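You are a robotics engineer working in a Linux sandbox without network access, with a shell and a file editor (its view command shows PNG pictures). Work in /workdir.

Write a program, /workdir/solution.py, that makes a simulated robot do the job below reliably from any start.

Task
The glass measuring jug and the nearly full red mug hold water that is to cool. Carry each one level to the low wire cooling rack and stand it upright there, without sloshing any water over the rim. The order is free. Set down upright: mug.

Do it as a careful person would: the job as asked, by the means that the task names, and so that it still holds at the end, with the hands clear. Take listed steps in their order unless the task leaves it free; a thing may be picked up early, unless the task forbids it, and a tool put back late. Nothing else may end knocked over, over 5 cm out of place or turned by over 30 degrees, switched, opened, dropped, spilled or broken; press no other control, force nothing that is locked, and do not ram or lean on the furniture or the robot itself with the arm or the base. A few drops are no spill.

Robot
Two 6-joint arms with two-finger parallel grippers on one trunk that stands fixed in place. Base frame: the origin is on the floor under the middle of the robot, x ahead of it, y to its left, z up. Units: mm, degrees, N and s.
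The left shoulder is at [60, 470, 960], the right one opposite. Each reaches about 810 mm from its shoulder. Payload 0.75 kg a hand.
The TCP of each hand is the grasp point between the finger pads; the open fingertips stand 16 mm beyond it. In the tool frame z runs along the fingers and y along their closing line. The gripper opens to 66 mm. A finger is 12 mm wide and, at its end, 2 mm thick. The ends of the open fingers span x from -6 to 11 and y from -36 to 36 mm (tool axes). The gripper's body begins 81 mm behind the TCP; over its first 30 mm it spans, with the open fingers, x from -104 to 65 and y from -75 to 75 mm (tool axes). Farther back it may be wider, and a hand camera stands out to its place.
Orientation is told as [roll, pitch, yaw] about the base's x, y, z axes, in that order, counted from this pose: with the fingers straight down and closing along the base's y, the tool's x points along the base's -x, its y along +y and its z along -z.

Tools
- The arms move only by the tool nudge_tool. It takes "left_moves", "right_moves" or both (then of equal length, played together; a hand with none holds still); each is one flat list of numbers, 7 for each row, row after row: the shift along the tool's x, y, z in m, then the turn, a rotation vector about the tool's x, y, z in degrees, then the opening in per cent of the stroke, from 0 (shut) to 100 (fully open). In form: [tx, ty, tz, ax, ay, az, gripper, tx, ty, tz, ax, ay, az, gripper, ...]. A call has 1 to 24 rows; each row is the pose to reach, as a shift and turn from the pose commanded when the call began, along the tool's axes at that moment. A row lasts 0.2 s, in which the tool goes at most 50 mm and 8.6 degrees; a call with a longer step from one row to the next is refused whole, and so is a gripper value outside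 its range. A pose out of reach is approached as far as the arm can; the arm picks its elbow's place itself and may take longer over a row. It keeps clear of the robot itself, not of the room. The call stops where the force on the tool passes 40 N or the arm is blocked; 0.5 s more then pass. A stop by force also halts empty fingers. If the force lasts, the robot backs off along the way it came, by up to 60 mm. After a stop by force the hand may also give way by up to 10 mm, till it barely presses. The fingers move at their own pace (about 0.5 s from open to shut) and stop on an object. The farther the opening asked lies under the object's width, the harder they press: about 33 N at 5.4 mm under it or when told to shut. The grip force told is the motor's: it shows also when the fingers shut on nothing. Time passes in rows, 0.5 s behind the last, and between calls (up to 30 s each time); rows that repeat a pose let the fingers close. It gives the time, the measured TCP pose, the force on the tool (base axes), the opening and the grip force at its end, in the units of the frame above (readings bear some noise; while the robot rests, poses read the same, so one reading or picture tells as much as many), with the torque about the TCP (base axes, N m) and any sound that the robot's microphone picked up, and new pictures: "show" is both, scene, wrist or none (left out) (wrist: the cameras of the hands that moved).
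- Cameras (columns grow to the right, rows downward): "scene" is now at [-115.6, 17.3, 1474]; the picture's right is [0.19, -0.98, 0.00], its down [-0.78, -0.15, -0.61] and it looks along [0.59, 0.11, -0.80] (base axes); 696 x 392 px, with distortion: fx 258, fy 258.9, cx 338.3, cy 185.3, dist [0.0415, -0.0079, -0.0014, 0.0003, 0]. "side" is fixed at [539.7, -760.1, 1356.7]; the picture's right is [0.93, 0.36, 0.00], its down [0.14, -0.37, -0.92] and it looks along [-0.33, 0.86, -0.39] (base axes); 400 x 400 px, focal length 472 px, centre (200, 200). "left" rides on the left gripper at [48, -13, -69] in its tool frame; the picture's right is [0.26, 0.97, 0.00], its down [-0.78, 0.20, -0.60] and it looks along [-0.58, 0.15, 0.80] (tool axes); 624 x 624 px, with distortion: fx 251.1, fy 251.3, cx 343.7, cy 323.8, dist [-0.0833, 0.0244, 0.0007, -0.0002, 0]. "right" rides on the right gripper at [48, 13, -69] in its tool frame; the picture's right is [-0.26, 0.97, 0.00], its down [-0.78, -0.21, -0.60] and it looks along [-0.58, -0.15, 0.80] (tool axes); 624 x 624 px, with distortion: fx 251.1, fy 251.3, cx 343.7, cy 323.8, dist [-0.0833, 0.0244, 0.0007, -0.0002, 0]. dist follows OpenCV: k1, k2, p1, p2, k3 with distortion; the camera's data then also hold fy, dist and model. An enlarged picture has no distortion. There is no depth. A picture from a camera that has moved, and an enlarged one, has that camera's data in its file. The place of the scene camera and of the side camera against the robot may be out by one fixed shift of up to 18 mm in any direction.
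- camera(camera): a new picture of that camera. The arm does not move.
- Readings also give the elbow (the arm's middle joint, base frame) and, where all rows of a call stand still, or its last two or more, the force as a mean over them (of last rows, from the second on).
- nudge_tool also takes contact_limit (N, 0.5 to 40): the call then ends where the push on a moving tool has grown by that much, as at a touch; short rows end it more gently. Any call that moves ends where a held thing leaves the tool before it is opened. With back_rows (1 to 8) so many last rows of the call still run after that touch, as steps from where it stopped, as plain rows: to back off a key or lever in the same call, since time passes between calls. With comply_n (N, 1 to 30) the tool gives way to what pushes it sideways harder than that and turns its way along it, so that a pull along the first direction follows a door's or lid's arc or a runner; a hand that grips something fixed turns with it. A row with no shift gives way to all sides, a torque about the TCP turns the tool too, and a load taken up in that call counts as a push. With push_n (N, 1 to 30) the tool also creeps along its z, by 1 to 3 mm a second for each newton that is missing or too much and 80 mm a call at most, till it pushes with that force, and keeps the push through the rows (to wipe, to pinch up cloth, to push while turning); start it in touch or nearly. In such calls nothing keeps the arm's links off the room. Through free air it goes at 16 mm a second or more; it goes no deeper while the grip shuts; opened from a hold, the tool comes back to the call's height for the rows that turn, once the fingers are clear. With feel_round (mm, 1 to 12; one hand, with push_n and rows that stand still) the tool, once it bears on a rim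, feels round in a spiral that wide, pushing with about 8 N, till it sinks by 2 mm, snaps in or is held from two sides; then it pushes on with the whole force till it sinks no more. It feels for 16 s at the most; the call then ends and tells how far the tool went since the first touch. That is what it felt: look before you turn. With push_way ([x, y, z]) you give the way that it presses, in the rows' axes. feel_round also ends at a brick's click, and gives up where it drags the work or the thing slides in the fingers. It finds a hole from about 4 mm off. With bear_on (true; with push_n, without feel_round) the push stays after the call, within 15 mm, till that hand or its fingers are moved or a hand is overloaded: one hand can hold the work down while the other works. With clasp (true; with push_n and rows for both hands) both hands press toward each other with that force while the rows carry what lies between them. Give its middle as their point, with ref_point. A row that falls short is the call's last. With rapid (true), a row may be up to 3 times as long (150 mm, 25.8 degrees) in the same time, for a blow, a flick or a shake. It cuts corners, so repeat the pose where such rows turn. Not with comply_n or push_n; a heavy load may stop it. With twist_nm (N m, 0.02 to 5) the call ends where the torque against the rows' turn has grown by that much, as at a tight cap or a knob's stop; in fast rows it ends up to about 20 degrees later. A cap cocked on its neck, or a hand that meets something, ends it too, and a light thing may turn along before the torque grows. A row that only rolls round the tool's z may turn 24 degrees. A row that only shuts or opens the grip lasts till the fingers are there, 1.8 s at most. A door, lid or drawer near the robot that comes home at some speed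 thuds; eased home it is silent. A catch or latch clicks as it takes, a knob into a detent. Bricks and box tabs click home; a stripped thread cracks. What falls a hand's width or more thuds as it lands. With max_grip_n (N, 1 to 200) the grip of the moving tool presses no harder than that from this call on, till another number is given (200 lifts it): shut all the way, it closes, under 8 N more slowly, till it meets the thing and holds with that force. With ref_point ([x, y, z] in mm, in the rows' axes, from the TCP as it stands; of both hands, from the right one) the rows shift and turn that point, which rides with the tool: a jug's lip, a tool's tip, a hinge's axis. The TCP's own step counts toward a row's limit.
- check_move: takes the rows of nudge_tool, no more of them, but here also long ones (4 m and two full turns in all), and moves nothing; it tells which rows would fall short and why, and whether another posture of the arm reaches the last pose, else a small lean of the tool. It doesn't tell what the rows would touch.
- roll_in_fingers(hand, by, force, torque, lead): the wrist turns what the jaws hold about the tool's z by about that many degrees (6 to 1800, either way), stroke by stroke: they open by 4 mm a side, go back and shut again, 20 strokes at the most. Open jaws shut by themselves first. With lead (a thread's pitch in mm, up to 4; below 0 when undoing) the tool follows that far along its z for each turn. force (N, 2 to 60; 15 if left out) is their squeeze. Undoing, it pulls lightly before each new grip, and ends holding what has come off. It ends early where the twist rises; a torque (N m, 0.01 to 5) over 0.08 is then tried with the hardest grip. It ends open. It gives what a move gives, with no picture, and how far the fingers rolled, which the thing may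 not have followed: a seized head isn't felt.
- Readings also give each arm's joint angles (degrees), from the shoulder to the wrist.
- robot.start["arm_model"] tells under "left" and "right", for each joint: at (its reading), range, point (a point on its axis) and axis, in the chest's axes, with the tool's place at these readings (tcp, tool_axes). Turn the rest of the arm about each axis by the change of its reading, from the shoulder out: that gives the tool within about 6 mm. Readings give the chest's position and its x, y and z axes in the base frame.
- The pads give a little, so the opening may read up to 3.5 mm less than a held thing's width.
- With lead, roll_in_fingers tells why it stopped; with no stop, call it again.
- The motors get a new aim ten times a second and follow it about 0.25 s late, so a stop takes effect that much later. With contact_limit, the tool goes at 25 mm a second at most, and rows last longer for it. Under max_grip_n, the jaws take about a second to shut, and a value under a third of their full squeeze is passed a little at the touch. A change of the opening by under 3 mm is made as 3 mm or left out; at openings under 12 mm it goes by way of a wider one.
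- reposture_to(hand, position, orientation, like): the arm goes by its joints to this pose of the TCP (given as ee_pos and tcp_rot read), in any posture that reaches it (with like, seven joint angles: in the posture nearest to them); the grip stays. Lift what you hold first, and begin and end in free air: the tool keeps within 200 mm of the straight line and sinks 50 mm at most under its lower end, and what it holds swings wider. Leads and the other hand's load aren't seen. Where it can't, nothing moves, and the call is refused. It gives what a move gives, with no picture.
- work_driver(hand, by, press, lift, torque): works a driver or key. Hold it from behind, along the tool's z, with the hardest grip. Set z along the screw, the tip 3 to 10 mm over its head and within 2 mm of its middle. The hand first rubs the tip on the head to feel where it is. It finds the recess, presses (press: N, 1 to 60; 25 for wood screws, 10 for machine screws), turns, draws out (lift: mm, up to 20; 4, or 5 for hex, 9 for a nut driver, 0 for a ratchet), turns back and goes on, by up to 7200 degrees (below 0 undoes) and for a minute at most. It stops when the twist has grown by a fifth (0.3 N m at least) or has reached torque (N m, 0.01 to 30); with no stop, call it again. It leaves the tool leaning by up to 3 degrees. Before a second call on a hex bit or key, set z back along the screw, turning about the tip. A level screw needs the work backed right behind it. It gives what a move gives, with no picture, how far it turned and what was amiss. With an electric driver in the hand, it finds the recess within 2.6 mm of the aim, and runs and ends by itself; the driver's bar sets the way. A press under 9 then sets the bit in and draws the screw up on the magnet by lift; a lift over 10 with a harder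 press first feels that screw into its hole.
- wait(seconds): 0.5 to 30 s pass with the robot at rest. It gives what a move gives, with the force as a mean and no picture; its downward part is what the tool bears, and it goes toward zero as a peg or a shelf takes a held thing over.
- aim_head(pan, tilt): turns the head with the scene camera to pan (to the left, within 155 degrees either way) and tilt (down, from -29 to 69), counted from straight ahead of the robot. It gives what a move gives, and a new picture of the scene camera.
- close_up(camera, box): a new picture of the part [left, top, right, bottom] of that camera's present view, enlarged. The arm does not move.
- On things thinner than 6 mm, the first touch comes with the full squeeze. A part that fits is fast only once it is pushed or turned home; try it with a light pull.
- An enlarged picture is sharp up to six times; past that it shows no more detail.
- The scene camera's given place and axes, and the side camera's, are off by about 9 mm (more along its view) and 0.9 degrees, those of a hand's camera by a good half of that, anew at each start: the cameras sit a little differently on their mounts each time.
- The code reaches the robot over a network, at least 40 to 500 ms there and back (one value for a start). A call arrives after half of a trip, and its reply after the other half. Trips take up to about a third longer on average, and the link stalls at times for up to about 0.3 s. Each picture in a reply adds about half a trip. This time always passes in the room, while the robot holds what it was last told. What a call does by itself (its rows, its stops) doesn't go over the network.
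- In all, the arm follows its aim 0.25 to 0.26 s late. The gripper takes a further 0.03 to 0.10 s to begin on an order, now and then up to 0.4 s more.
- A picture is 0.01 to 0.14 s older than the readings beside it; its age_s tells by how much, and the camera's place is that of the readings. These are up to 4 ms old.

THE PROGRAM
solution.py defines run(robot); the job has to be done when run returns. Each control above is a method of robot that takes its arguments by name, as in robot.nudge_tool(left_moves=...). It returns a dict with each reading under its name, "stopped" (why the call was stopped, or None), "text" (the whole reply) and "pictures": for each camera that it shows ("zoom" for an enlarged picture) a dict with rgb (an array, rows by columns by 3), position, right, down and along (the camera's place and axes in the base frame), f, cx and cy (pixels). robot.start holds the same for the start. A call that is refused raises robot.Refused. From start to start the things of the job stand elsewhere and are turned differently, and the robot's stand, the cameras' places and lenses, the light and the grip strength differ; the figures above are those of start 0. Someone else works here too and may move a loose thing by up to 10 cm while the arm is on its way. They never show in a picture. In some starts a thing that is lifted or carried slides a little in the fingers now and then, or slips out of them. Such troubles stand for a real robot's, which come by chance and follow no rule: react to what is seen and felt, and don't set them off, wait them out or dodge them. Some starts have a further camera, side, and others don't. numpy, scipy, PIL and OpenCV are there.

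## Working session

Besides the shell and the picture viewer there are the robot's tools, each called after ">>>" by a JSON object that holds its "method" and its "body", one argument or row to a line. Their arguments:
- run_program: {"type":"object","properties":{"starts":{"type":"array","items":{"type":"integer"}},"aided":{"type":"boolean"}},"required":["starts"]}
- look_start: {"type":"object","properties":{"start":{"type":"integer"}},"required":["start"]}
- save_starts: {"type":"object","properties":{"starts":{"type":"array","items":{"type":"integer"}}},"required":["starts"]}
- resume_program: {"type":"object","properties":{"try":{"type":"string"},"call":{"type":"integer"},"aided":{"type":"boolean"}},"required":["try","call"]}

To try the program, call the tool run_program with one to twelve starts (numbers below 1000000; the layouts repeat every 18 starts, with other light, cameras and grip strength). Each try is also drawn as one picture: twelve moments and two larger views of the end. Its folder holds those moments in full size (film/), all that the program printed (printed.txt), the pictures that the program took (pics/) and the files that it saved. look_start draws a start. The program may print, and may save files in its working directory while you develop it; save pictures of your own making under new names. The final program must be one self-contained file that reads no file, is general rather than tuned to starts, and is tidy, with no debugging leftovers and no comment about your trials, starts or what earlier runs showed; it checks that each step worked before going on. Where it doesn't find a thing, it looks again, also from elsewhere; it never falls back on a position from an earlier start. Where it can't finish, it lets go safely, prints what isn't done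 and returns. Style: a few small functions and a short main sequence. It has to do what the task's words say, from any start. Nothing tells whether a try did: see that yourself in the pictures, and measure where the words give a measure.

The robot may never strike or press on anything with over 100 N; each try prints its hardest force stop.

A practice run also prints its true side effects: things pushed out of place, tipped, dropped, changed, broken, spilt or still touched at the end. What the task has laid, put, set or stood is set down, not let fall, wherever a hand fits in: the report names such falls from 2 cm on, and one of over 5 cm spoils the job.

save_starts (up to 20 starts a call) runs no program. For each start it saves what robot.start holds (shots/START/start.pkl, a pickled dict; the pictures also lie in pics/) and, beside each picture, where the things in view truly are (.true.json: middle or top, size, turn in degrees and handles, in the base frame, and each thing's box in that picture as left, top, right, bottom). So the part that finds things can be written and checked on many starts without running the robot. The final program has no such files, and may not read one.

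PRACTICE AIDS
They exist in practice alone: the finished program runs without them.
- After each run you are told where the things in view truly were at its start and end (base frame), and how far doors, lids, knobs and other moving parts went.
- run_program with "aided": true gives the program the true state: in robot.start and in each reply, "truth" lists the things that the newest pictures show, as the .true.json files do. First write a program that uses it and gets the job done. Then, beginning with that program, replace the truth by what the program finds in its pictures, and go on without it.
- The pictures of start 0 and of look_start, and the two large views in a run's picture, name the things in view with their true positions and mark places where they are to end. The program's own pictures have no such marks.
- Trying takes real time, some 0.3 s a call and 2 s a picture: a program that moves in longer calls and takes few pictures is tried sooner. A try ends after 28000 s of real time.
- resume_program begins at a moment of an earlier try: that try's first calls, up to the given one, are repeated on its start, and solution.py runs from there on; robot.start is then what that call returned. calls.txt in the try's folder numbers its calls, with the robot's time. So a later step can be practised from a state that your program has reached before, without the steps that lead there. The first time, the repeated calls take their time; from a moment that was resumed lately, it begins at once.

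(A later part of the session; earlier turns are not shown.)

View /workdir/my/scenes0.png

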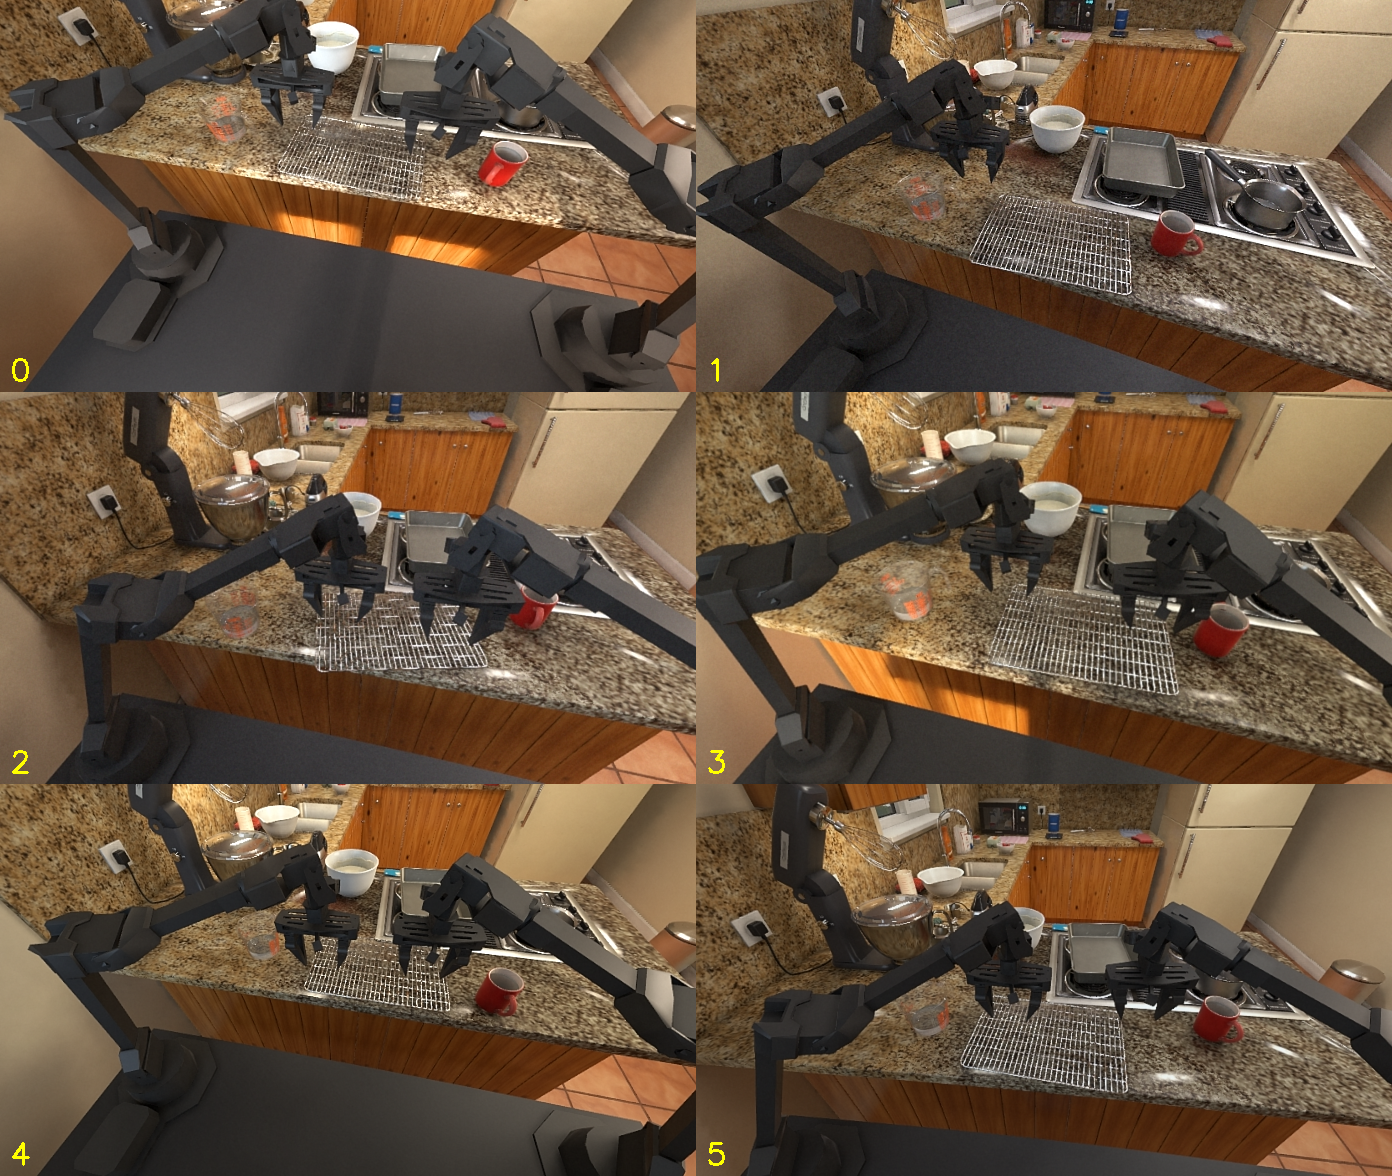

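View /workdir/my/scenes1.png

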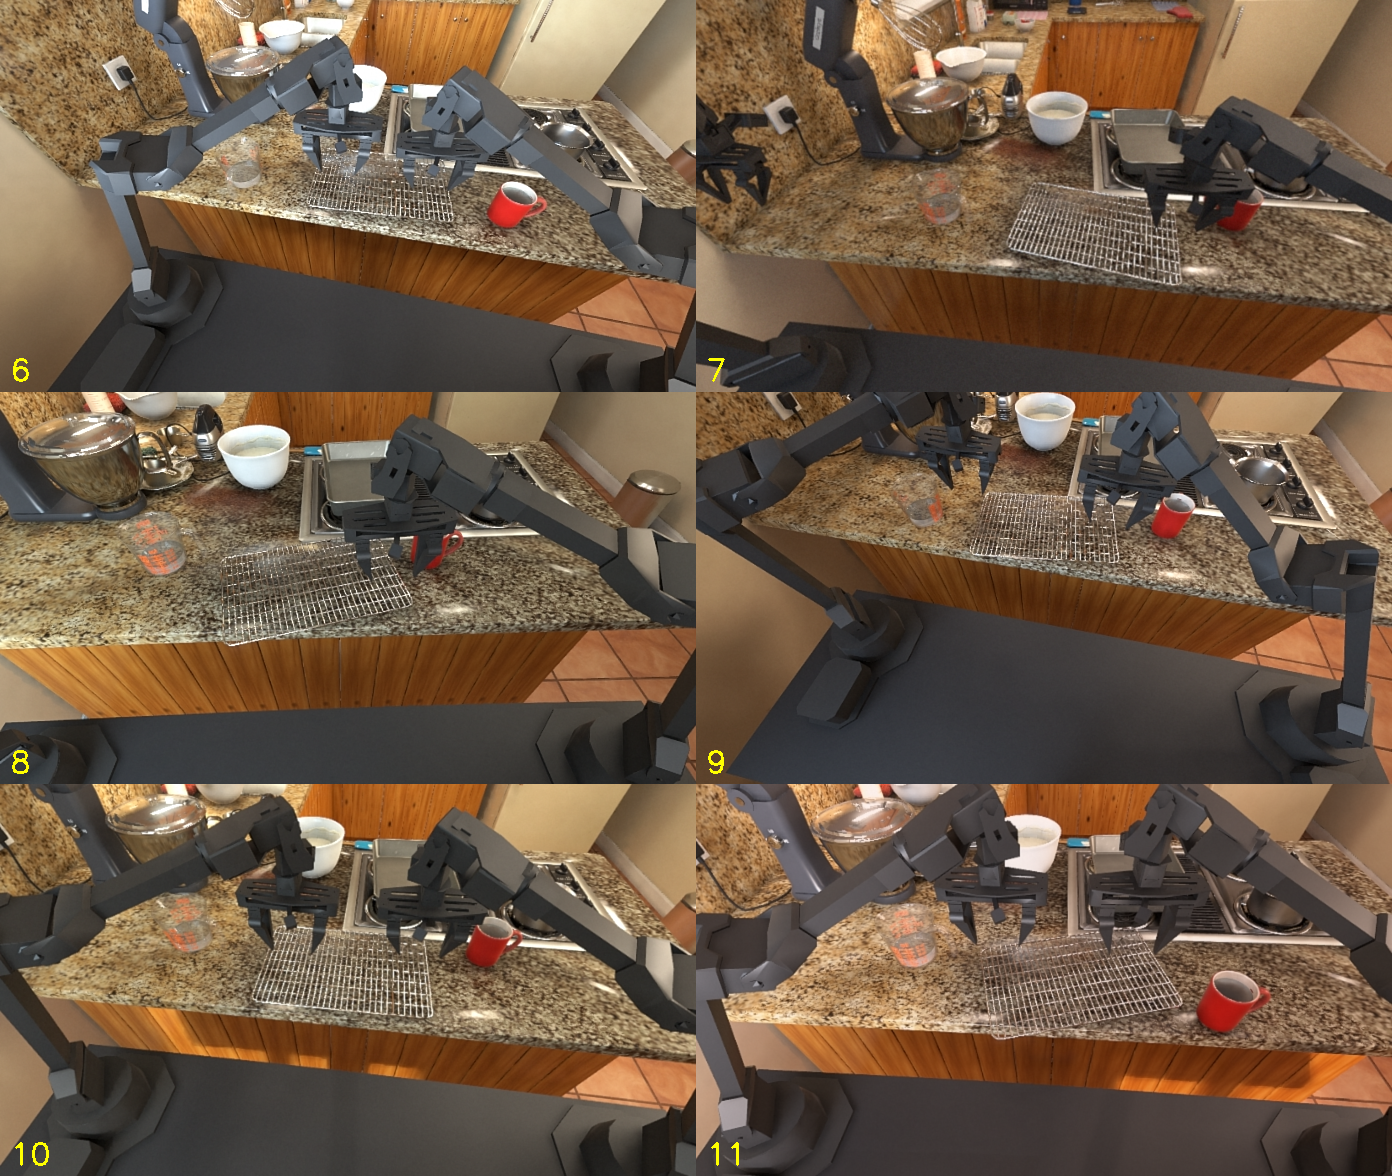

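View /workdir/my/scenes2.png

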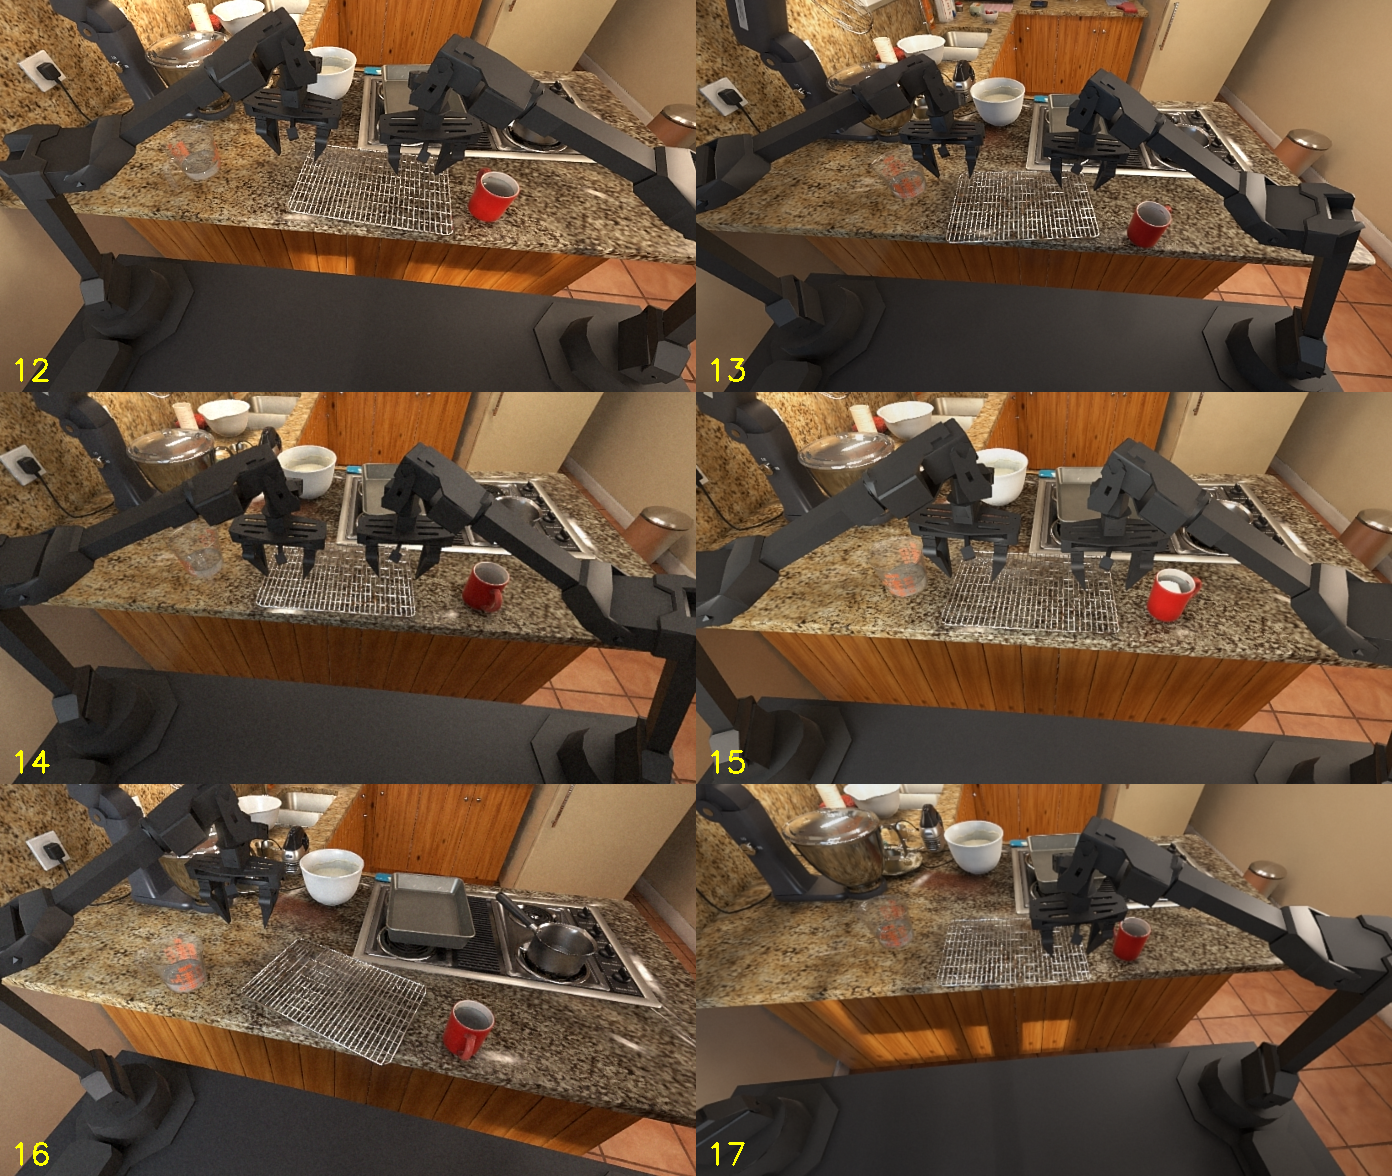

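```bash
cd /workdir; cat > solution.py <<'EOF'
import numpy as np, pickle
def run(robot):
    s = robot.start
    print(s['truth'])
    r = robot.close_up(camera='scene', box=[185, 80, 275, 150]); print(r['text']); print({k:(v if k!='rgb' else v.shape) for k,v in r['pictures']['zoom'].items()}); print(r.keys()); print(r.get('truth'))
    r = robot.close_up(camera='scene', box=[465, 130, 545, 195])
    r = robot.close_up(camera='side', box=[300, 125, 375, 200])
    r = robot.close_up(camera='side', box=[185, 295, 290, 400])
    r = robot.close_up(camera='side', box=[130, 30, 330, 200])
    r = robot.close_up(camera='scene', box=[260, 100, 440, 210]);print({k:(v if k!='rgb' else v.shape) for k,v in r['pictures']['zoom'].items()})
    rows=[]
    for i in range(1,11): rows += [-0.005*i,0.028*i,0,0,0,0,100]
    rr=[]
    for i in range(1,11): rr += [-0.01*i,-0.021*i,0,0,0,0,100]
    print(robot.check_move(left_moves=rows,right_moves=rr))
    r = robot.nudge_tool(left_moves=rows,right_moves=rr, show='both'); print(r['text']); print(r.get('truth'))
    r = robot.close_up(camera='left', box=[200, 200, 500, 500]);print({k:(v if k!='rgb' else v.shape) for k,v in r['pictures']['zoom'].items()})
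    r = robot.wait(seconds=1); print(r['text'])
EOF
```

```text
(no output)
```

>>> {"method": "run_program", "body": {
  "starts": [0],
  "aided": true
}}

```text
start 0: the program ran to its end; ended at 5 s after 10 calls; force stops 0; side effects: none; picture: runs/002_start0/film.png
truly, at the start (base frame, mm): glass measuring jug middle [439.0, 465.0, 965.0], turned 78.0 degrees; cooling rack top [429.0, 82.0, 928.0], turned -94.0 degrees; mug middle [408.0, -295.0, 957.0], turned 147.0 degrees; cooling rack middle [429.0, 82.0, 919.0], turned -94.0 degrees
truly, at the end (base frame, mm): glass measuring jug middle [439.0, 465.0, 965.0], turned 78.0 degrees; cooling rack top [429.0, 82.0, 928.0], turned -94.0 degrees; mug middle [408.0, -295.0, 957.0], turned 147.0 degrees; milk pan middle [760.0, -365.0, 973.0], turned 45.0 degrees; cooling rack middle [429.0, 82.0, 919.0], turned -94.0 degrees; clear bowl cover middle [760.0, 641.0, 1142.0], turned -90.0 degrees; near left burner knob middle [671.0, -569.0, 926.0], turned to 0.0 degrees (shut 0.0, open 200.0)
truly, parts that move: near left burner knob turns from 0 (shut) to 200 (open) degrees: 0 at the start, 0 to 0 on the way, 0 at the end
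0
right_joint angles: [28.7, 2.9, 0.0, 76.0, 0.1, 102.5, 28.6]
right_elbow: [125.1, -434.0, 1256.9]
left joints allow a turn about the tool's z of: [170.0, -170.0]
right joints allow a turn about the tool's z of: [140.0, -200.0]
chest position: [0.0, -0.1, 960.1]
chest axes: [[1.0, 0.0, 0.0], [0.0, 1.0, 0.0], [0.0, 0.0, 1.0]]
head pan, tilt: [10.7, 52.7]
[{'name': 'glass measuring jug', 'centre': [439.0, 465.0, 965.0], 'size': [176.0, 124.0, 111.0], 'yaw': 78.0, 'tilt': 0, 'foot_top_z': [910.0, 1021.0]}, {'name': 'cooling rack', 'top': [429.0, 82.0, 928.0], 'size': [380.0, 240.0], 'yaw': -94.0}, {'name': 'mug', 'centre': [408.0, -295.0, 957.0], 'size': [116.0, 78.0, 95.0], 'yaw': 147.0, 'tilt': 0, 'foot_top_z': [910.0, 1005.0], 'handles': [[363.0, -266.0, 965.0]]}, {'name': 'milk pan', 'centre': [760.0, -365.0, 973.0], 'size': [288.0, 145.0, 98.0], 'yaw': 45.0, 'tilt': 0, 'foot_top_z': [924.0, 1022.0], 'handles': [[818.0, -302.0, 1000.0]]}, {'name': 'cooling rack', 'centre': [429.0, 82.0, 919.0], 'size': [400.0, 260.0, 18.0], 'yaw': -94.0, 'tilt': 0, 'foot_top_z': [910.0, 928.0]}, {'name': 'clear bowl cover', 'centre': [760.0, 641.0, 1142.0], 'size': [247.0, 243.0, 42.0], 'yaw': -90.0, 'tilt': 0, 'foot_top_z': [1121.0, 1163.0]}, {'name': 'near left burner knob', 'centre': [671.0, -569.0, 926.0], 'handles': [[671.0, -569.0, 934.0]], 'moves': 'turns', 'axis': [0.0, 0.0, 1.0], 'pivot': [671.0, -569.0, 910.0], 'now': 0.0, 'shut_open': [0.0, 200.0]}]
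{'position': array([ 304.8,  456.4, 1188.6]), 'right': array([-0.2548,  0.967 , -0.0019]), 'down': array([0.7872, 0.2085, 0.5804]), 'along': array([ 0.5616,  0.1463, -0.8144]), 'f': 492.8, 'cx': 298.2, 'cy': 256.3, 'age_s': 0.024, 'rgb': (624, 624, 3)}
time: 5.2
left_ee_pos: [351.8, 467.7, 1118.4]
left_tcp_rot: [-0.4, 1.1, 0.0]
left_contact_force: [-0.4, 0.3, -3.8]
left_mean force: [-0.15, -0.65, -4.17]
left_moment: [0.05, -0.02, 0.01]
left_finger_gap: 66.0
left_grasp_force: 0.1
left_joint angles: [0.1, -11.2, 0.0, 91.2, 0.4, 101.1, 0.2]
left_elbow: [60.0, 469.9, 1266.2]
right_ee_pos: [379.2, -295.6, 1114.4]
right_tcp_rot: [-0.6, 1.3, 0.0]
right_contact_force: [13.5, 8.8, 8.9]
right_mean force: [14.73, 9.17, 9.86]
right_moment: [-0.2, 0.31, -0.05]
right_finger_gap: 66.0
right_grasp_force: 0.1
right_joint angles: [28.6, 2.8, 0.0, 76.1, 0.1, 102.4, 28.5]
right_elbow: [125.1, -434.0, 1256.9]
chest position: [0.0, -0.1, 960.1]
chest axes: [[1.0, 0.0, 0.0], [0.0, 1.0, 0.0], [0.0, 0.0, 1.0]]
head pan, tilt: [10.7, 52.7]
```

```bash
cd /workdir; ls -R runs | head -80; head -c 5000 runs/002_start0/printed.txt; cat runs/002_start0/calls.txt | cut -c1-200
```

```text
runs:
002_start0

runs/002_start0:
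calls.txt
film
film.png
pics
printed.txt
solution.py

runs/002_start0/film:
00_0s.png
01_0s.png
02_0s.png
03_3s.png
04_3s.png
05_3s.png
06_3s.png
07_3s.png
08_3s.png
09_5s.png
10_5s.png
11_5s.png

runs/002_start0/pics:
000_left.json
000_left.png
000_right.json
000_right.png
000_scene.json
000_scene.png
000_side.json
000_side.png
001_zoom.json
001_zoom.png
002_zoom.json
002_zoom.png
003_zoom.json
003_zoom.png
004_zoom.json
004_zoom.png
005_zoom.json
005_zoom.png
006_zoom.json
006_zoom.png
008_left.json
008_left.png
008_right.json
008_right.png
008_scene.json
008_scene.png
009_zoom.json
009_zoom.png
[{'name': 'glass measuring jug', 'centre': [439.0, 465.0, 965.0], 'size': [176.0, 124.0, 111.0], 'yaw': 78.0, 'tilt': 0, 'foot_top_z': [910.0, 1021.0]}, {'name': 'cooling rack', 'top': [429.0, 82.0, 928.0], 'size': [380.0, 240.0], 'yaw': -94.0}, {'name': 'mug', 'centre': [408.0, -295.0, 957.0], 'size': [116.0, 78.0, 95.0], 'yaw': 147.0, 'tilt': 0, 'foot_top_z': [910.0, 1005.0], 'handles': [[363.0, -266.0, 965.0]]}, {'name': 'cooling rack', 'centre': [429.0, 82.0, 919.0], 'size': [400.0, 260.0, 18.0], 'yaw': -94.0, 'tilt': 0, 'foot_top_z': [910.0, 928.0]}]
5.63 times; it has an f, cx and cy of its own
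{'position': array([-115.6,   17.3, 1474. ]), 'right': array([ 0.1863, -0.9825,  0.    ]), 'down': array([-0.782 , -0.1483, -0.6054]), 'along': array([ 0.5948,  0.1128, -0.7959]), 'f': 1452.3, 'cx': 950.0, 'cy': 584.2, 'age_s': 0.027, 'rgb': (390, 696, 3)}
dict_keys(['stopped', 'text', '5.63 times; it has an f, cx and cy of its own', 'truth', 'pictures'])
[{'name': 'glass measuring jug', 'centre': [439.0, 465.0, 965.0], 'size': [176.0, 124.0, 111.0], 'yaw': 78.0, 'tilt': 0, 'foot_top_z': [910.0, 1021.0]}, {'name': 'cooling rack', 'top': [429.0, 82.0, 928.0], 'size': [380.0, 240.0], 'yaw': -94.0}, {'name': 'mug', 'centre': [408.0, -295.0, 957.0], 'size': [116.0, 78.0, 95.0], 'yaw': 147.0, 'tilt': 0, 'foot_top_z': [910.0, 1005.0], 'handles': [[363.0, -266.0, 965.0]]}, {'name': 'cooling rack', 'centre': [429.0, 82.0, 919.0], 'size': [400.0, 260.0, 18.0], 'yaw': -94.0, 'tilt': 0, 'foot_top_z': [910.0, 928.0]}]
{'position': array([-115.6,   17.3, 1474. ]), 'right': array([ 0.1863, -0.9825,  0.    ]), 'down': array([-0.782 , -0.1483, -0.6054]), 'along': array([ 0.5948,  0.1128, -0.7959]), 'f': 921.0, 'cx': 306.8, 'cy': 301.5, 'age_s': 0.021, 'rgb': (390, 696, 3)}
{'stopped': None, 'text': 'every row is in reach', 'every row is in reach': '', 'truth': [{'name': 'glass measuring jug', 'centre': [439.0, 465.0, 965.0], 'size': [176.0, 124.0, 111.0], 'yaw': 78.0, 'tilt': 0, 'foot_top_z': [910.0, 1021.0]}, {'name': 'cooling rack', 'top': [429.0, 82.0, 928.0], 'size': [380.0, 240.0], 'yaw': -94.0}, {'name': 'mug', 'centre': [408.0, -295.0, 957.0], 'size': [116.0, 78.0, 95.0], 'yaw': 147.0, 'tilt': 0, 'foot_top_z': [910.0, 1005.0], 'handles': [[363.0, -266.0, 965.0]]}, {'name': 'cooling rack', 'centre': [429.0, 82.0, 919.0], 'size': [400.0, 260.0, 18.0], 'yaw': -94.0, 'tilt': 0, 'foot_top_z':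 [910.0, 928.0]}], 'pictures': {}}
time: 3.3
left_ee_pos: [351.9, 466.6, 1118.0]
left_tcp_rot: [-0.4, 1.1, -0.1]
left_contact_force: [-0.6, -0.3, -5.0]
left_moment: [-0.02, -0.08, 0.02]
left_finger_gap: 66.0
left_grasp_force: 0.2
left_joint angles: [0.4, -11.2, 0.0, 91.2, 0.4, 101.1, 0.3]
left_elbow: [60.0, 469.9, 1266.2]
right_ee_pos: [379.2, -295.1, 1114.6]
right_tcp_rot: [-0.6, 1.2, 0.0]
right_contact_force: [15.4, 8.8, 11.4]
right_moment: [-0.27, 0.37, -0.04]
right_finger_gap: 66.0
right_grasp_force: 0.0
right_joint angles: [28.7, 2.9, 0.0, 76.0, 0.1, 102.5, 28.6]
right_elbow: [125.1, -434.0, 1256.9]
left joints allow a turn about the tool's z of: [170.0, -170.0]
right joints allow a turn about the tool's z of: [140.0, -200.0]
chest position: [0.0, -0.1, 960.1]
chest axes: [[1.0, 0.0, 0.0], [0.0, 1.0, 0.0], [0.0, 0.0, 1.0]]
head pan, tilt: [10.7, 52.7]
[{'name': 'glass measuring jug', 'centre': [439.0, 465.0, 965.0], 'size': [176.0, 124.0, 111.0], 'yaw': 78.0, 'tilt': 0, 'foot_top_z': [910.0, 1021.0]}, {'name': 'cooling rack', 'top': [429.0, 82.0, 928.0], 'size': [380.0, 240.0], 'yaw': -94.0}, {'name': 'mug', 'centre': [408.0, -295.0, 957.0], 'size': [116.0, 78.0, 95.0], 'yaw': 147.0, 'tilt': 0, 'foot_top_z': [910.0, 1005.0], 'handles': [[363.0, -266.0, 965.0]]}, {'name': 'milk pan', 'centre': [760.0, -365.0, 973.0], 'size': [288.0, 145.0, 98.0], 'yaw': 45.0, 'tilt': 0, 'foot_top_z': [924.0, 1022.0], 'handles': [[818.0, -302.0, 1000.0]]}, {'name': 'cooling rack', 'centre': [429.0, 82.0, 919.0], 'size': [400.0, 260.0, 18.0], 'yaw': -94.0, 'tilt': 0, 'foot_top_z': [910.0, 928.0]}, {'name': 'clear bowl cover', 'centre': [760.0, 641.0, 1142.0], 'size': [247.0, 243.0, 42.0], 'yaw': -90.0, 'tilt': 0, 'foot_top_z': [1121.0, 1163.0]}, {'name': 'near left burner knob', 'centre':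 [671.0, -569.0, 926.0], 'handles': [[671.0, -569.0, 934.0]], 'moves': 'turns', 'axis': [0.0, 0.0, 1.0], 'pivot': [671.0, -569.0, 910.0], 'now': 0.0, 'shut_open': [0.0, 200.0]}]
{'position': array([ 304.8,  456.4, 1188.6]), 'right': array([-0.2548,  0.967 , -0.0019]), 'down': array([0.7872, 0.2085, 0.5804]), 'along': array([ 0.5616,  0.1463, -0.8144]), 'f': 492.8, 'cx': 298.2, 'cy': 256.3, 'age_s': 0.024, 'rgb': (624, 624, 3)}
time: 5.2
left_ee_pos: [351.8, 467.7, 1118.4]
left_tcp_rot: [-0.4, 1.1, 0.0]
left_contact_force: [-0.4, 0.3, -3.8]
left_mean force: [-0.15, -0.65, -4.17]
left_moment: [0.05, -0.02, 0.01]
left_finger_gap: 66.0
left_grasp_force: 0.1
left_joint angles: [0.1, -11.2, 0.0, 91.2, 0.4, 101.1, 0.2]
left_elbow: [60.0, 469.9, 1266.2]
right_ee_pos: [379.2, -1 0.1 s close_up
2 0.2 s close_up
3 0.3 s close_up
4 0.4 s close_up
5 0.5 s close_up
6 0.6 s close_up
7 0.8 s check_move
8 3.3 s nudge_tool
9 3.5 s close_up
10 5.2 s wait
```

```bash
cd /workdir; cat > mont.py <<'EOF'
import sys, cv2, numpy as np
def mont(ims, cols, h=None):
    if h: ims=[cv2.resize(i,(int(i.shape[1]*h/i.shape[0]),h),interpolation=cv2.INTER_AREA) for i in ims]
    H=max(i.shape[0] for i in ims); W=max(i.shape[1] for i in ims)
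    rows=(len(ims)+cols-1)//cols
    m=np.zeros((H*rows,W*cols,3),np.uint8)
    for k,i in enumerate(ims):
        if i.ndim==2: i=np.dstack([i]*3)
        m[k//cols*H:k//cols*H+i.shape[0],k%cols*W:k%cols*W+i.shape[1]]=i
    return m
if __name__=='__main__':
    out,cols,h=sys.argv[1],int(sys.argv[2]),int(sys.argv[3])
    cv2.imwrite(out,mont([cv2.imread(f) for f in sys.argv[4:]],cols,h))
EOF
python3 mont.py my/a.png 2 0 runs/002_start0/pics/00[1-6]_zoom.png; python3 mont.py my/b.png 2 0 runs/002_start0/pics/008_{left,right}.png runs/002_start0/pics/009_zoom.png runs/002_start0/pics/008_scene.png
```

```text
(no output)
```

View /workdir/my/a.png

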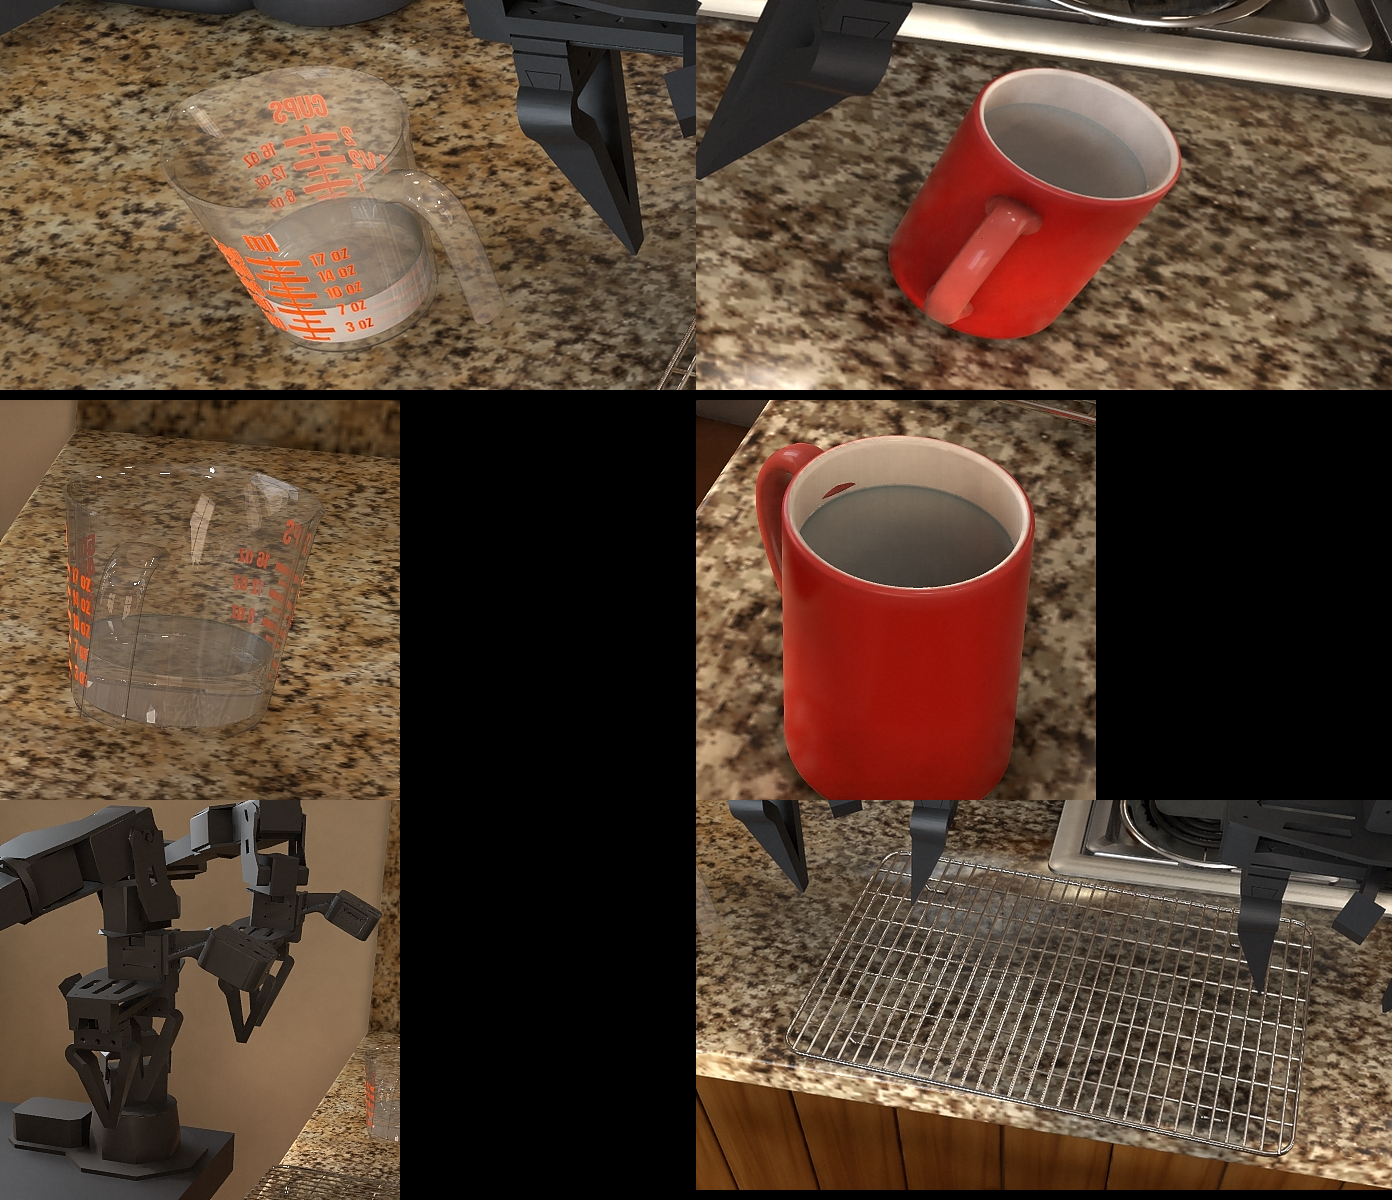

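View /workdir/my/b.png

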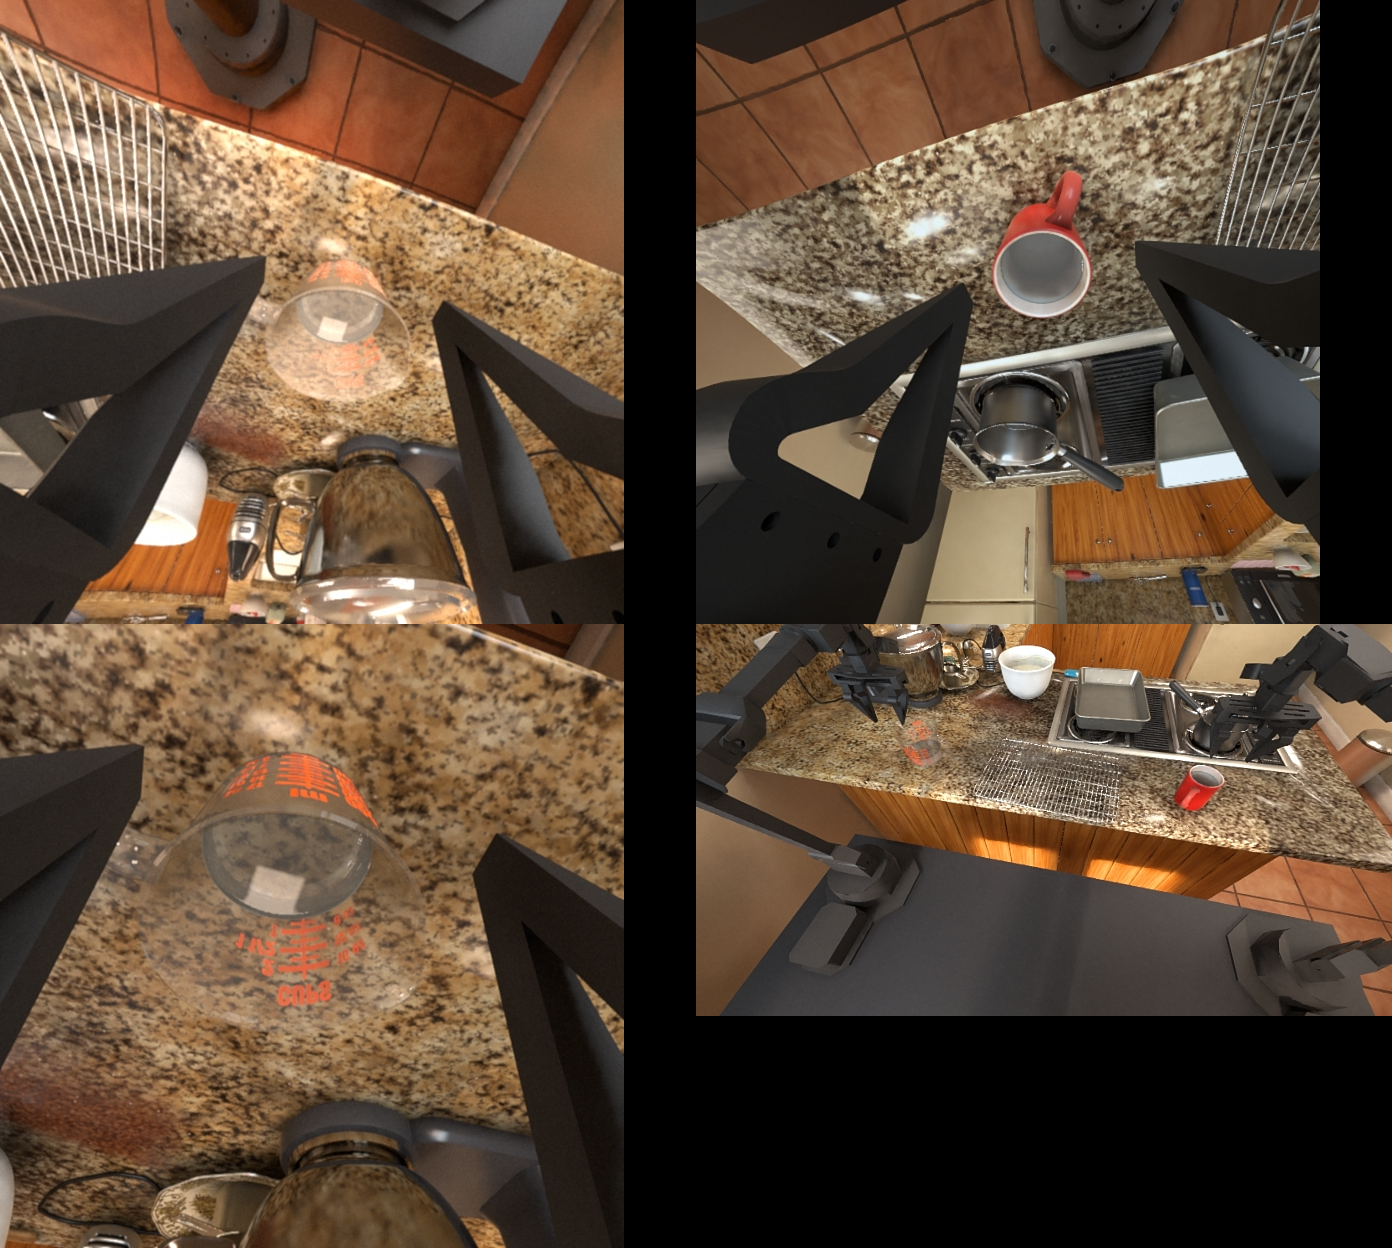

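```bash
cd /workdir; python3 -c "
import pickle,json,numpy as np,cv2
from mont import mont
from scipy.spatial.transform import Rotation as Ro
np.set_printoptions(precision=2,suppress=True,linewidth=200)
ims=[]
for i in range(18):
    s=pickle.load(open(f'shots/{i}/start.pkl','rb'))
    for h in ['left','right']:
        R=Ro.from_euler('xyz',s[h+'_tcp_rot'],degrees=True).as_matrix()@np.diag([-1,1,-1])
        p=s['pictures'][h]
        if h=='left':print(i,h,R.T@(p['position']-s[h+'_ee_pos']),R.T@p['along'],R.T@p['right'],p['f'],p['cx'],p['cy'],p['rgb'].shape,p.get('model'),p.get('dist'), '|',s['pictures']['scene']['f'],s['pictures']['scene'].get('model'))
    ims.append(s['pictures']['left' if i%2 else 'right']['rgb'][...,::-1])
cv2.imwrite('my/a.png',mont(ims,6,250))
"
```

```text
0 left [ 48.56 -11.82 -69.43] [-0.58  0.15  0.8 ] [0.25 0.97 0.  ] 251.1 343.7 323.8 (624, 624, 3) radial [-0.08  0.02  0.   -0.    0.  ] | 258.0 radial
1 left [ 46.76 -12.64 -69.62] [-0.58  0.15  0.8 ] [0.26 0.97 0.  ] 251.1 343.7 323.8 (624, 624, 3) radial [-0.08  0.02  0.   -0.    0.  ] | 274.8 radial
2 left [ 47.96 -12.46 -68.7 ] [-0.58  0.15  0.8 ] [0.26 0.97 0.  ] 251.1 343.7 323.8 (624, 624, 3) radial [-0.08  0.02  0.   -0.    0.  ] | 287.4 radial
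3 left [ 47.44 -11.4  -69.43] [-0.58  0.15  0.8 ] [0.26 0.97 0.  ] 251.1 343.7 323.8 (624, 624, 3) radial [-0.08  0.02  0.   -0.    0.  ] | 305.3 radial
4 left [ 47.17 -13.55 -69.82] [-0.58  0.15  0.8 ] [0.25 0.97 0.  ] 251.1 343.7 323.8 (624, 624, 3) radial [-0.08  0.02  0.   -0.    0.  ] | 259.8 radial
5 left [ 46.66 -13.53 -69.65] [-0.58  0.15  0.8 ] [0.26 0.97 0.  ] 251.1 343.7 323.8 (624, 624, 3) radial [-0.08  0.02  0.   -0.    0.  ] | 276.6 radial
6 left [ 48.56 -11.89 -69.65] [-0.58  0.15  0.8 ] [ 0.26  0.97 -0.  ] 251.1 343.7 323.8 (624, 624, 3) radial [-0.08  0.02  0.   -0.    0.  ] | 267.9 radial
7 left [ 47.48 -11.59 -69.37] [-0.58  0.15  0.8 ] [ 0.25  0.97 -0.  ] 251.1 343.7 323.8 (624, 624, 3) radial [-0.08  0.02  0.   -0.    0.  ] | 308.8 radial
8 left [ 46.72 -12.66 -69.45] [-0.58  0.15  0.8 ] [ 0.26  0.97 -0.  ] 251.1 343.7 323.8 (624, 624, 3) radial [-0.08  0.02  0.   -0.    0.  ] | 339.8 radial
9 left [ 48.86 -13.4  -69.36] [-0.58  0.15  0.8 ] [ 0.26  0.97 -0.  ] 251.1 343.7 323.8 (624, 624, 3) radial [-0.08  0.02  0.   -0.    0.  ] | 269.4 radial
10 left [ 42.81 -12.02 -62.23] [-0.58  0.15  0.8 ] [0.26 0.97 0.  ] 251.1 343.7 323.8 (624, 624, 3) radial [-0.08  0.02  0.   -0.    0.  ] | 316.1 radial
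11 left [ 48.14 -13.56 -69.29] [-0.58  0.15  0.8 ] [ 0.26  0.97 -0.  ] 251.1 343.7 323.8 (624, 624, 3) radial [-0.08  0.02  0.   -0.    0.  ] | 336.8 radial
12 left [ 46.56 -13.18 -69.3 ] [-0.58  0.15  0.8 ] [0.26 0.97 0.  ] 251.1 343.7 323.8 (624, 624, 3) radial [-0.08  0.02  0.   -0.    0.  ] | 276.2 radial
13 left [ 49.06 -12.42 -69.43] [-0.58  0.15  0.8 ] [ 0.26  0.97 -0.  ] 251.1 343.7 323.8 (624, 624, 3) radial [-0.08  0.02  0.   -0.    0.  ] | 252.7 radial
14 left [ 46.74 -13.27 -69.67] [-0.58  0.15  0.8 ] [ 0.26  0.97 -0.  ] 251.1 343.7 323.8 (624, 624, 3) radial [-0.08  0.02  0.   -0.    0.  ] | 288.1 radial
15 left [ 46.62 -12.58 -69.35] [-0.58  0.15  0.8 ] [ 0.26  0.97 -0.  ] 251.1 343.7 323.8 (624, 624, 3) radial [-0.08  0.02  0.   -0.    0.  ] | 315.8 radial
16 left [ 48.26 -13.14 -69.61] [-0.58  0.15  0.8 ] [ 0.26  0.97 -0.  ] 251.1 343.7 323.8 (624, 624, 3) radial [-0.08  0.02  0.   -0.    0.  ] | 317.1 radial
17 left [ 47.   -12.62 -69.64] [-0.58  0.15  0.8 ] [ 0.25  0.97 -0.  ] 251.1 343.7 323.8 (624, 624, 3) radial [-0.08  0.02  0.   -0.    0.  ] | 266.7 radial
```

View /workdir/my/a.png

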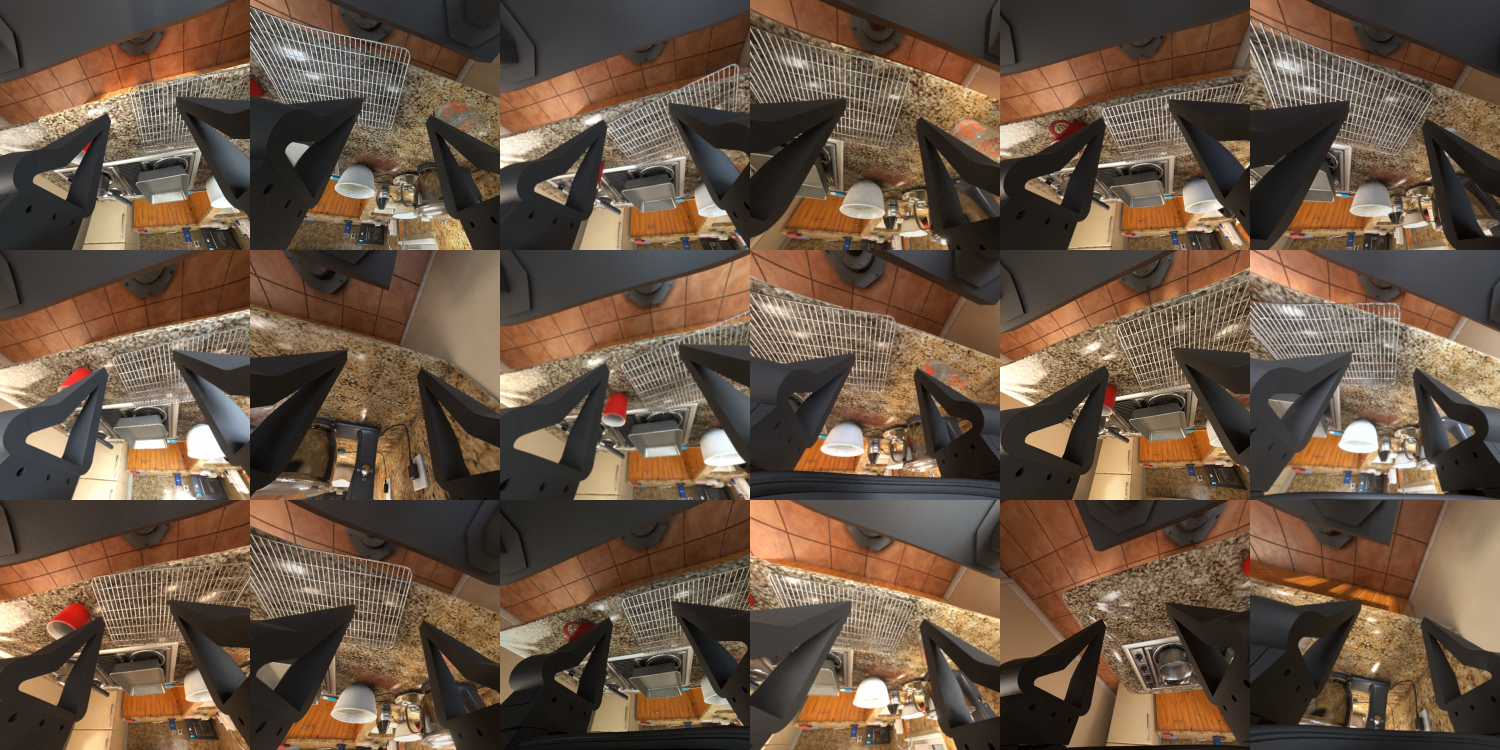

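```bash
cd /workdir; cat > lib0.py <<'EOF'
import numpy as np, pickle, cv2
from scipy.spatial.transform import Rotation as Ro
np.set_printoptions(precision=1, suppress=True, linewidth=200)
DOWN = np.diag([-1., 1, -1])
UP = np.array([0, 0, 1.])
def rz(a): return Ro.from_euler('z', a, degrees=True).as_matrix()
def rot(ax, a): return Ro.from_euler(ax, a, degrees=True).as_matrix()
def way(a): return rz(a)[:, 0]
class Arm:
    def __init__(s, robot, side):
        s.robot, s.side, s.last = robot, side, robot.start
        s.p, s.R = s.read(); s.g = 100
    def read(s):
        return np.array(s.last[s.side+'_ee_pos']), Ro.from_euler('xyz', s.last[s.side+'_tcp_rot'], degrees=True).as_matrix() @ DOWN
    def move(s, p=None, R=None, g=None, speed=120, hold=1, tag='', **kw):
        p = s.p if p is None else np.array(p, float); R = s.R if R is None else R; g = s.g if g is None else g
        d = s.R.T @ (p - s.p); w = Ro.from_matrix(s.R.T @ R).as_rotvec(degrees=True)
        n = int(np.ceil(max(np.linalg.norm(d)/speed/0.2, np.linalg.norm(w)/5.3, 1)))
        if np.linalg.norm(w)/5.3 > 24-hold:
            s.move((p+s.p)/2, s.R@Ro.from_rotvec(w/2, degrees=True).as_matrix(), g, speed)
            return s.move(p, R, g, speed, hold, tag, **kw)
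        n = min(n, 24-hold)
        t = np.r_[(1-np.cos(np.pi*np.arange(1, n+1)/n))/2, np.ones(hold)]
        rows = np.c_[np.outer(t, d/1000), np.outer(t, w), np.full(len(t), g)]
        s.last = r = s.robot.nudge_tool(**{s.side+'_moves': rows.ravel().tolist()}, **kw)
        s.p, s.R, s.g = p, R, g
        s.report(tag)
        if r['stopped']: s.p, s.R = s.read()
        return r
    def report(s, tag):
        r = s.last; pm, Rm = s.read()
        print(f"{r['time']:6.1f}", s.side, tag, 'cmd', s.p, 'err', pm-s.p, Ro.from_matrix(Rm@s.R.T).as_rotvec(degrees=True), 'F', r[s.side+'_contact_force'], 'M', r[s.side+'_moment'], 'gap', r[s.side+'_finger_gap'], r[s.side+'_grasp_force'], r['stopped'] or '')
        t = thing(r, 'mug' if s.side == 'right' else 'glass measuring jug')
        if t: print('          ', t['centre'], 'yaw', t['yaw'], 'tilt', t['tilt'], t['foot_top_z'])
def thing(r, name):
    for t in r.get('truth', []):
        if t['name'] == name and 'centre' in t: return t
EOF
cat lib0.py - > solution.py <<'EOF'
def run(robot):
    rack = thing(robot.start, 'cooling rack')
    for side, name in (('right', 'mug'), ('left', 'glass measuring jug')):
        a = Arm(robot, side); t = thing(robot.start, name)
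        c = np.array(t['centre']); 
        if name == 'mug':
            ang = -90; rad = 37; top = 1005; depth = 15
        else:
            ang = t['yaw']+90; rad = 55; top = 1021; depth = 35
        yaw = (ang-90+90) % 180-90
        g = c+way(ang)*rad; g[2] = top-depth+16
        a.move(g+UP*90, rz(yaw)@DOWN, tag='above', show='both')
        a.move(g, g=60, speed=60, tag='down', show='both')
        a.move(g=0, hold=6, tag='close', show='both')
        a.move(g+UP*20, speed=20, tag='lift')
        a.move(g+UP*40, speed=20, tag='lift')
        a.move(g+UP*70, speed=20, tag='lift', show='both')
        robot.camera(camera='side')
        goal = np.array(rack['centre'])+[0, -90 if side == 'right' else 90, 0]
        d = goal-c; d[2] = 0
        a.move(g+d+UP*70, speed=60, tag='carry', show='both')
        robot.close_up(camera='side', box=[170,80,400,310])
        for z in (50, 40, 30, 20, 15): a.move(g+d+UP*z, speed=20, tag='lower')
        a.move(g=60, hold=4, tag='open', show='both')
        a.move(g+d+UP*120, speed=60, tag='up')
        a.move(g+UP*120, tag='away', show='both')
EOF
```

```text
(no output)
```

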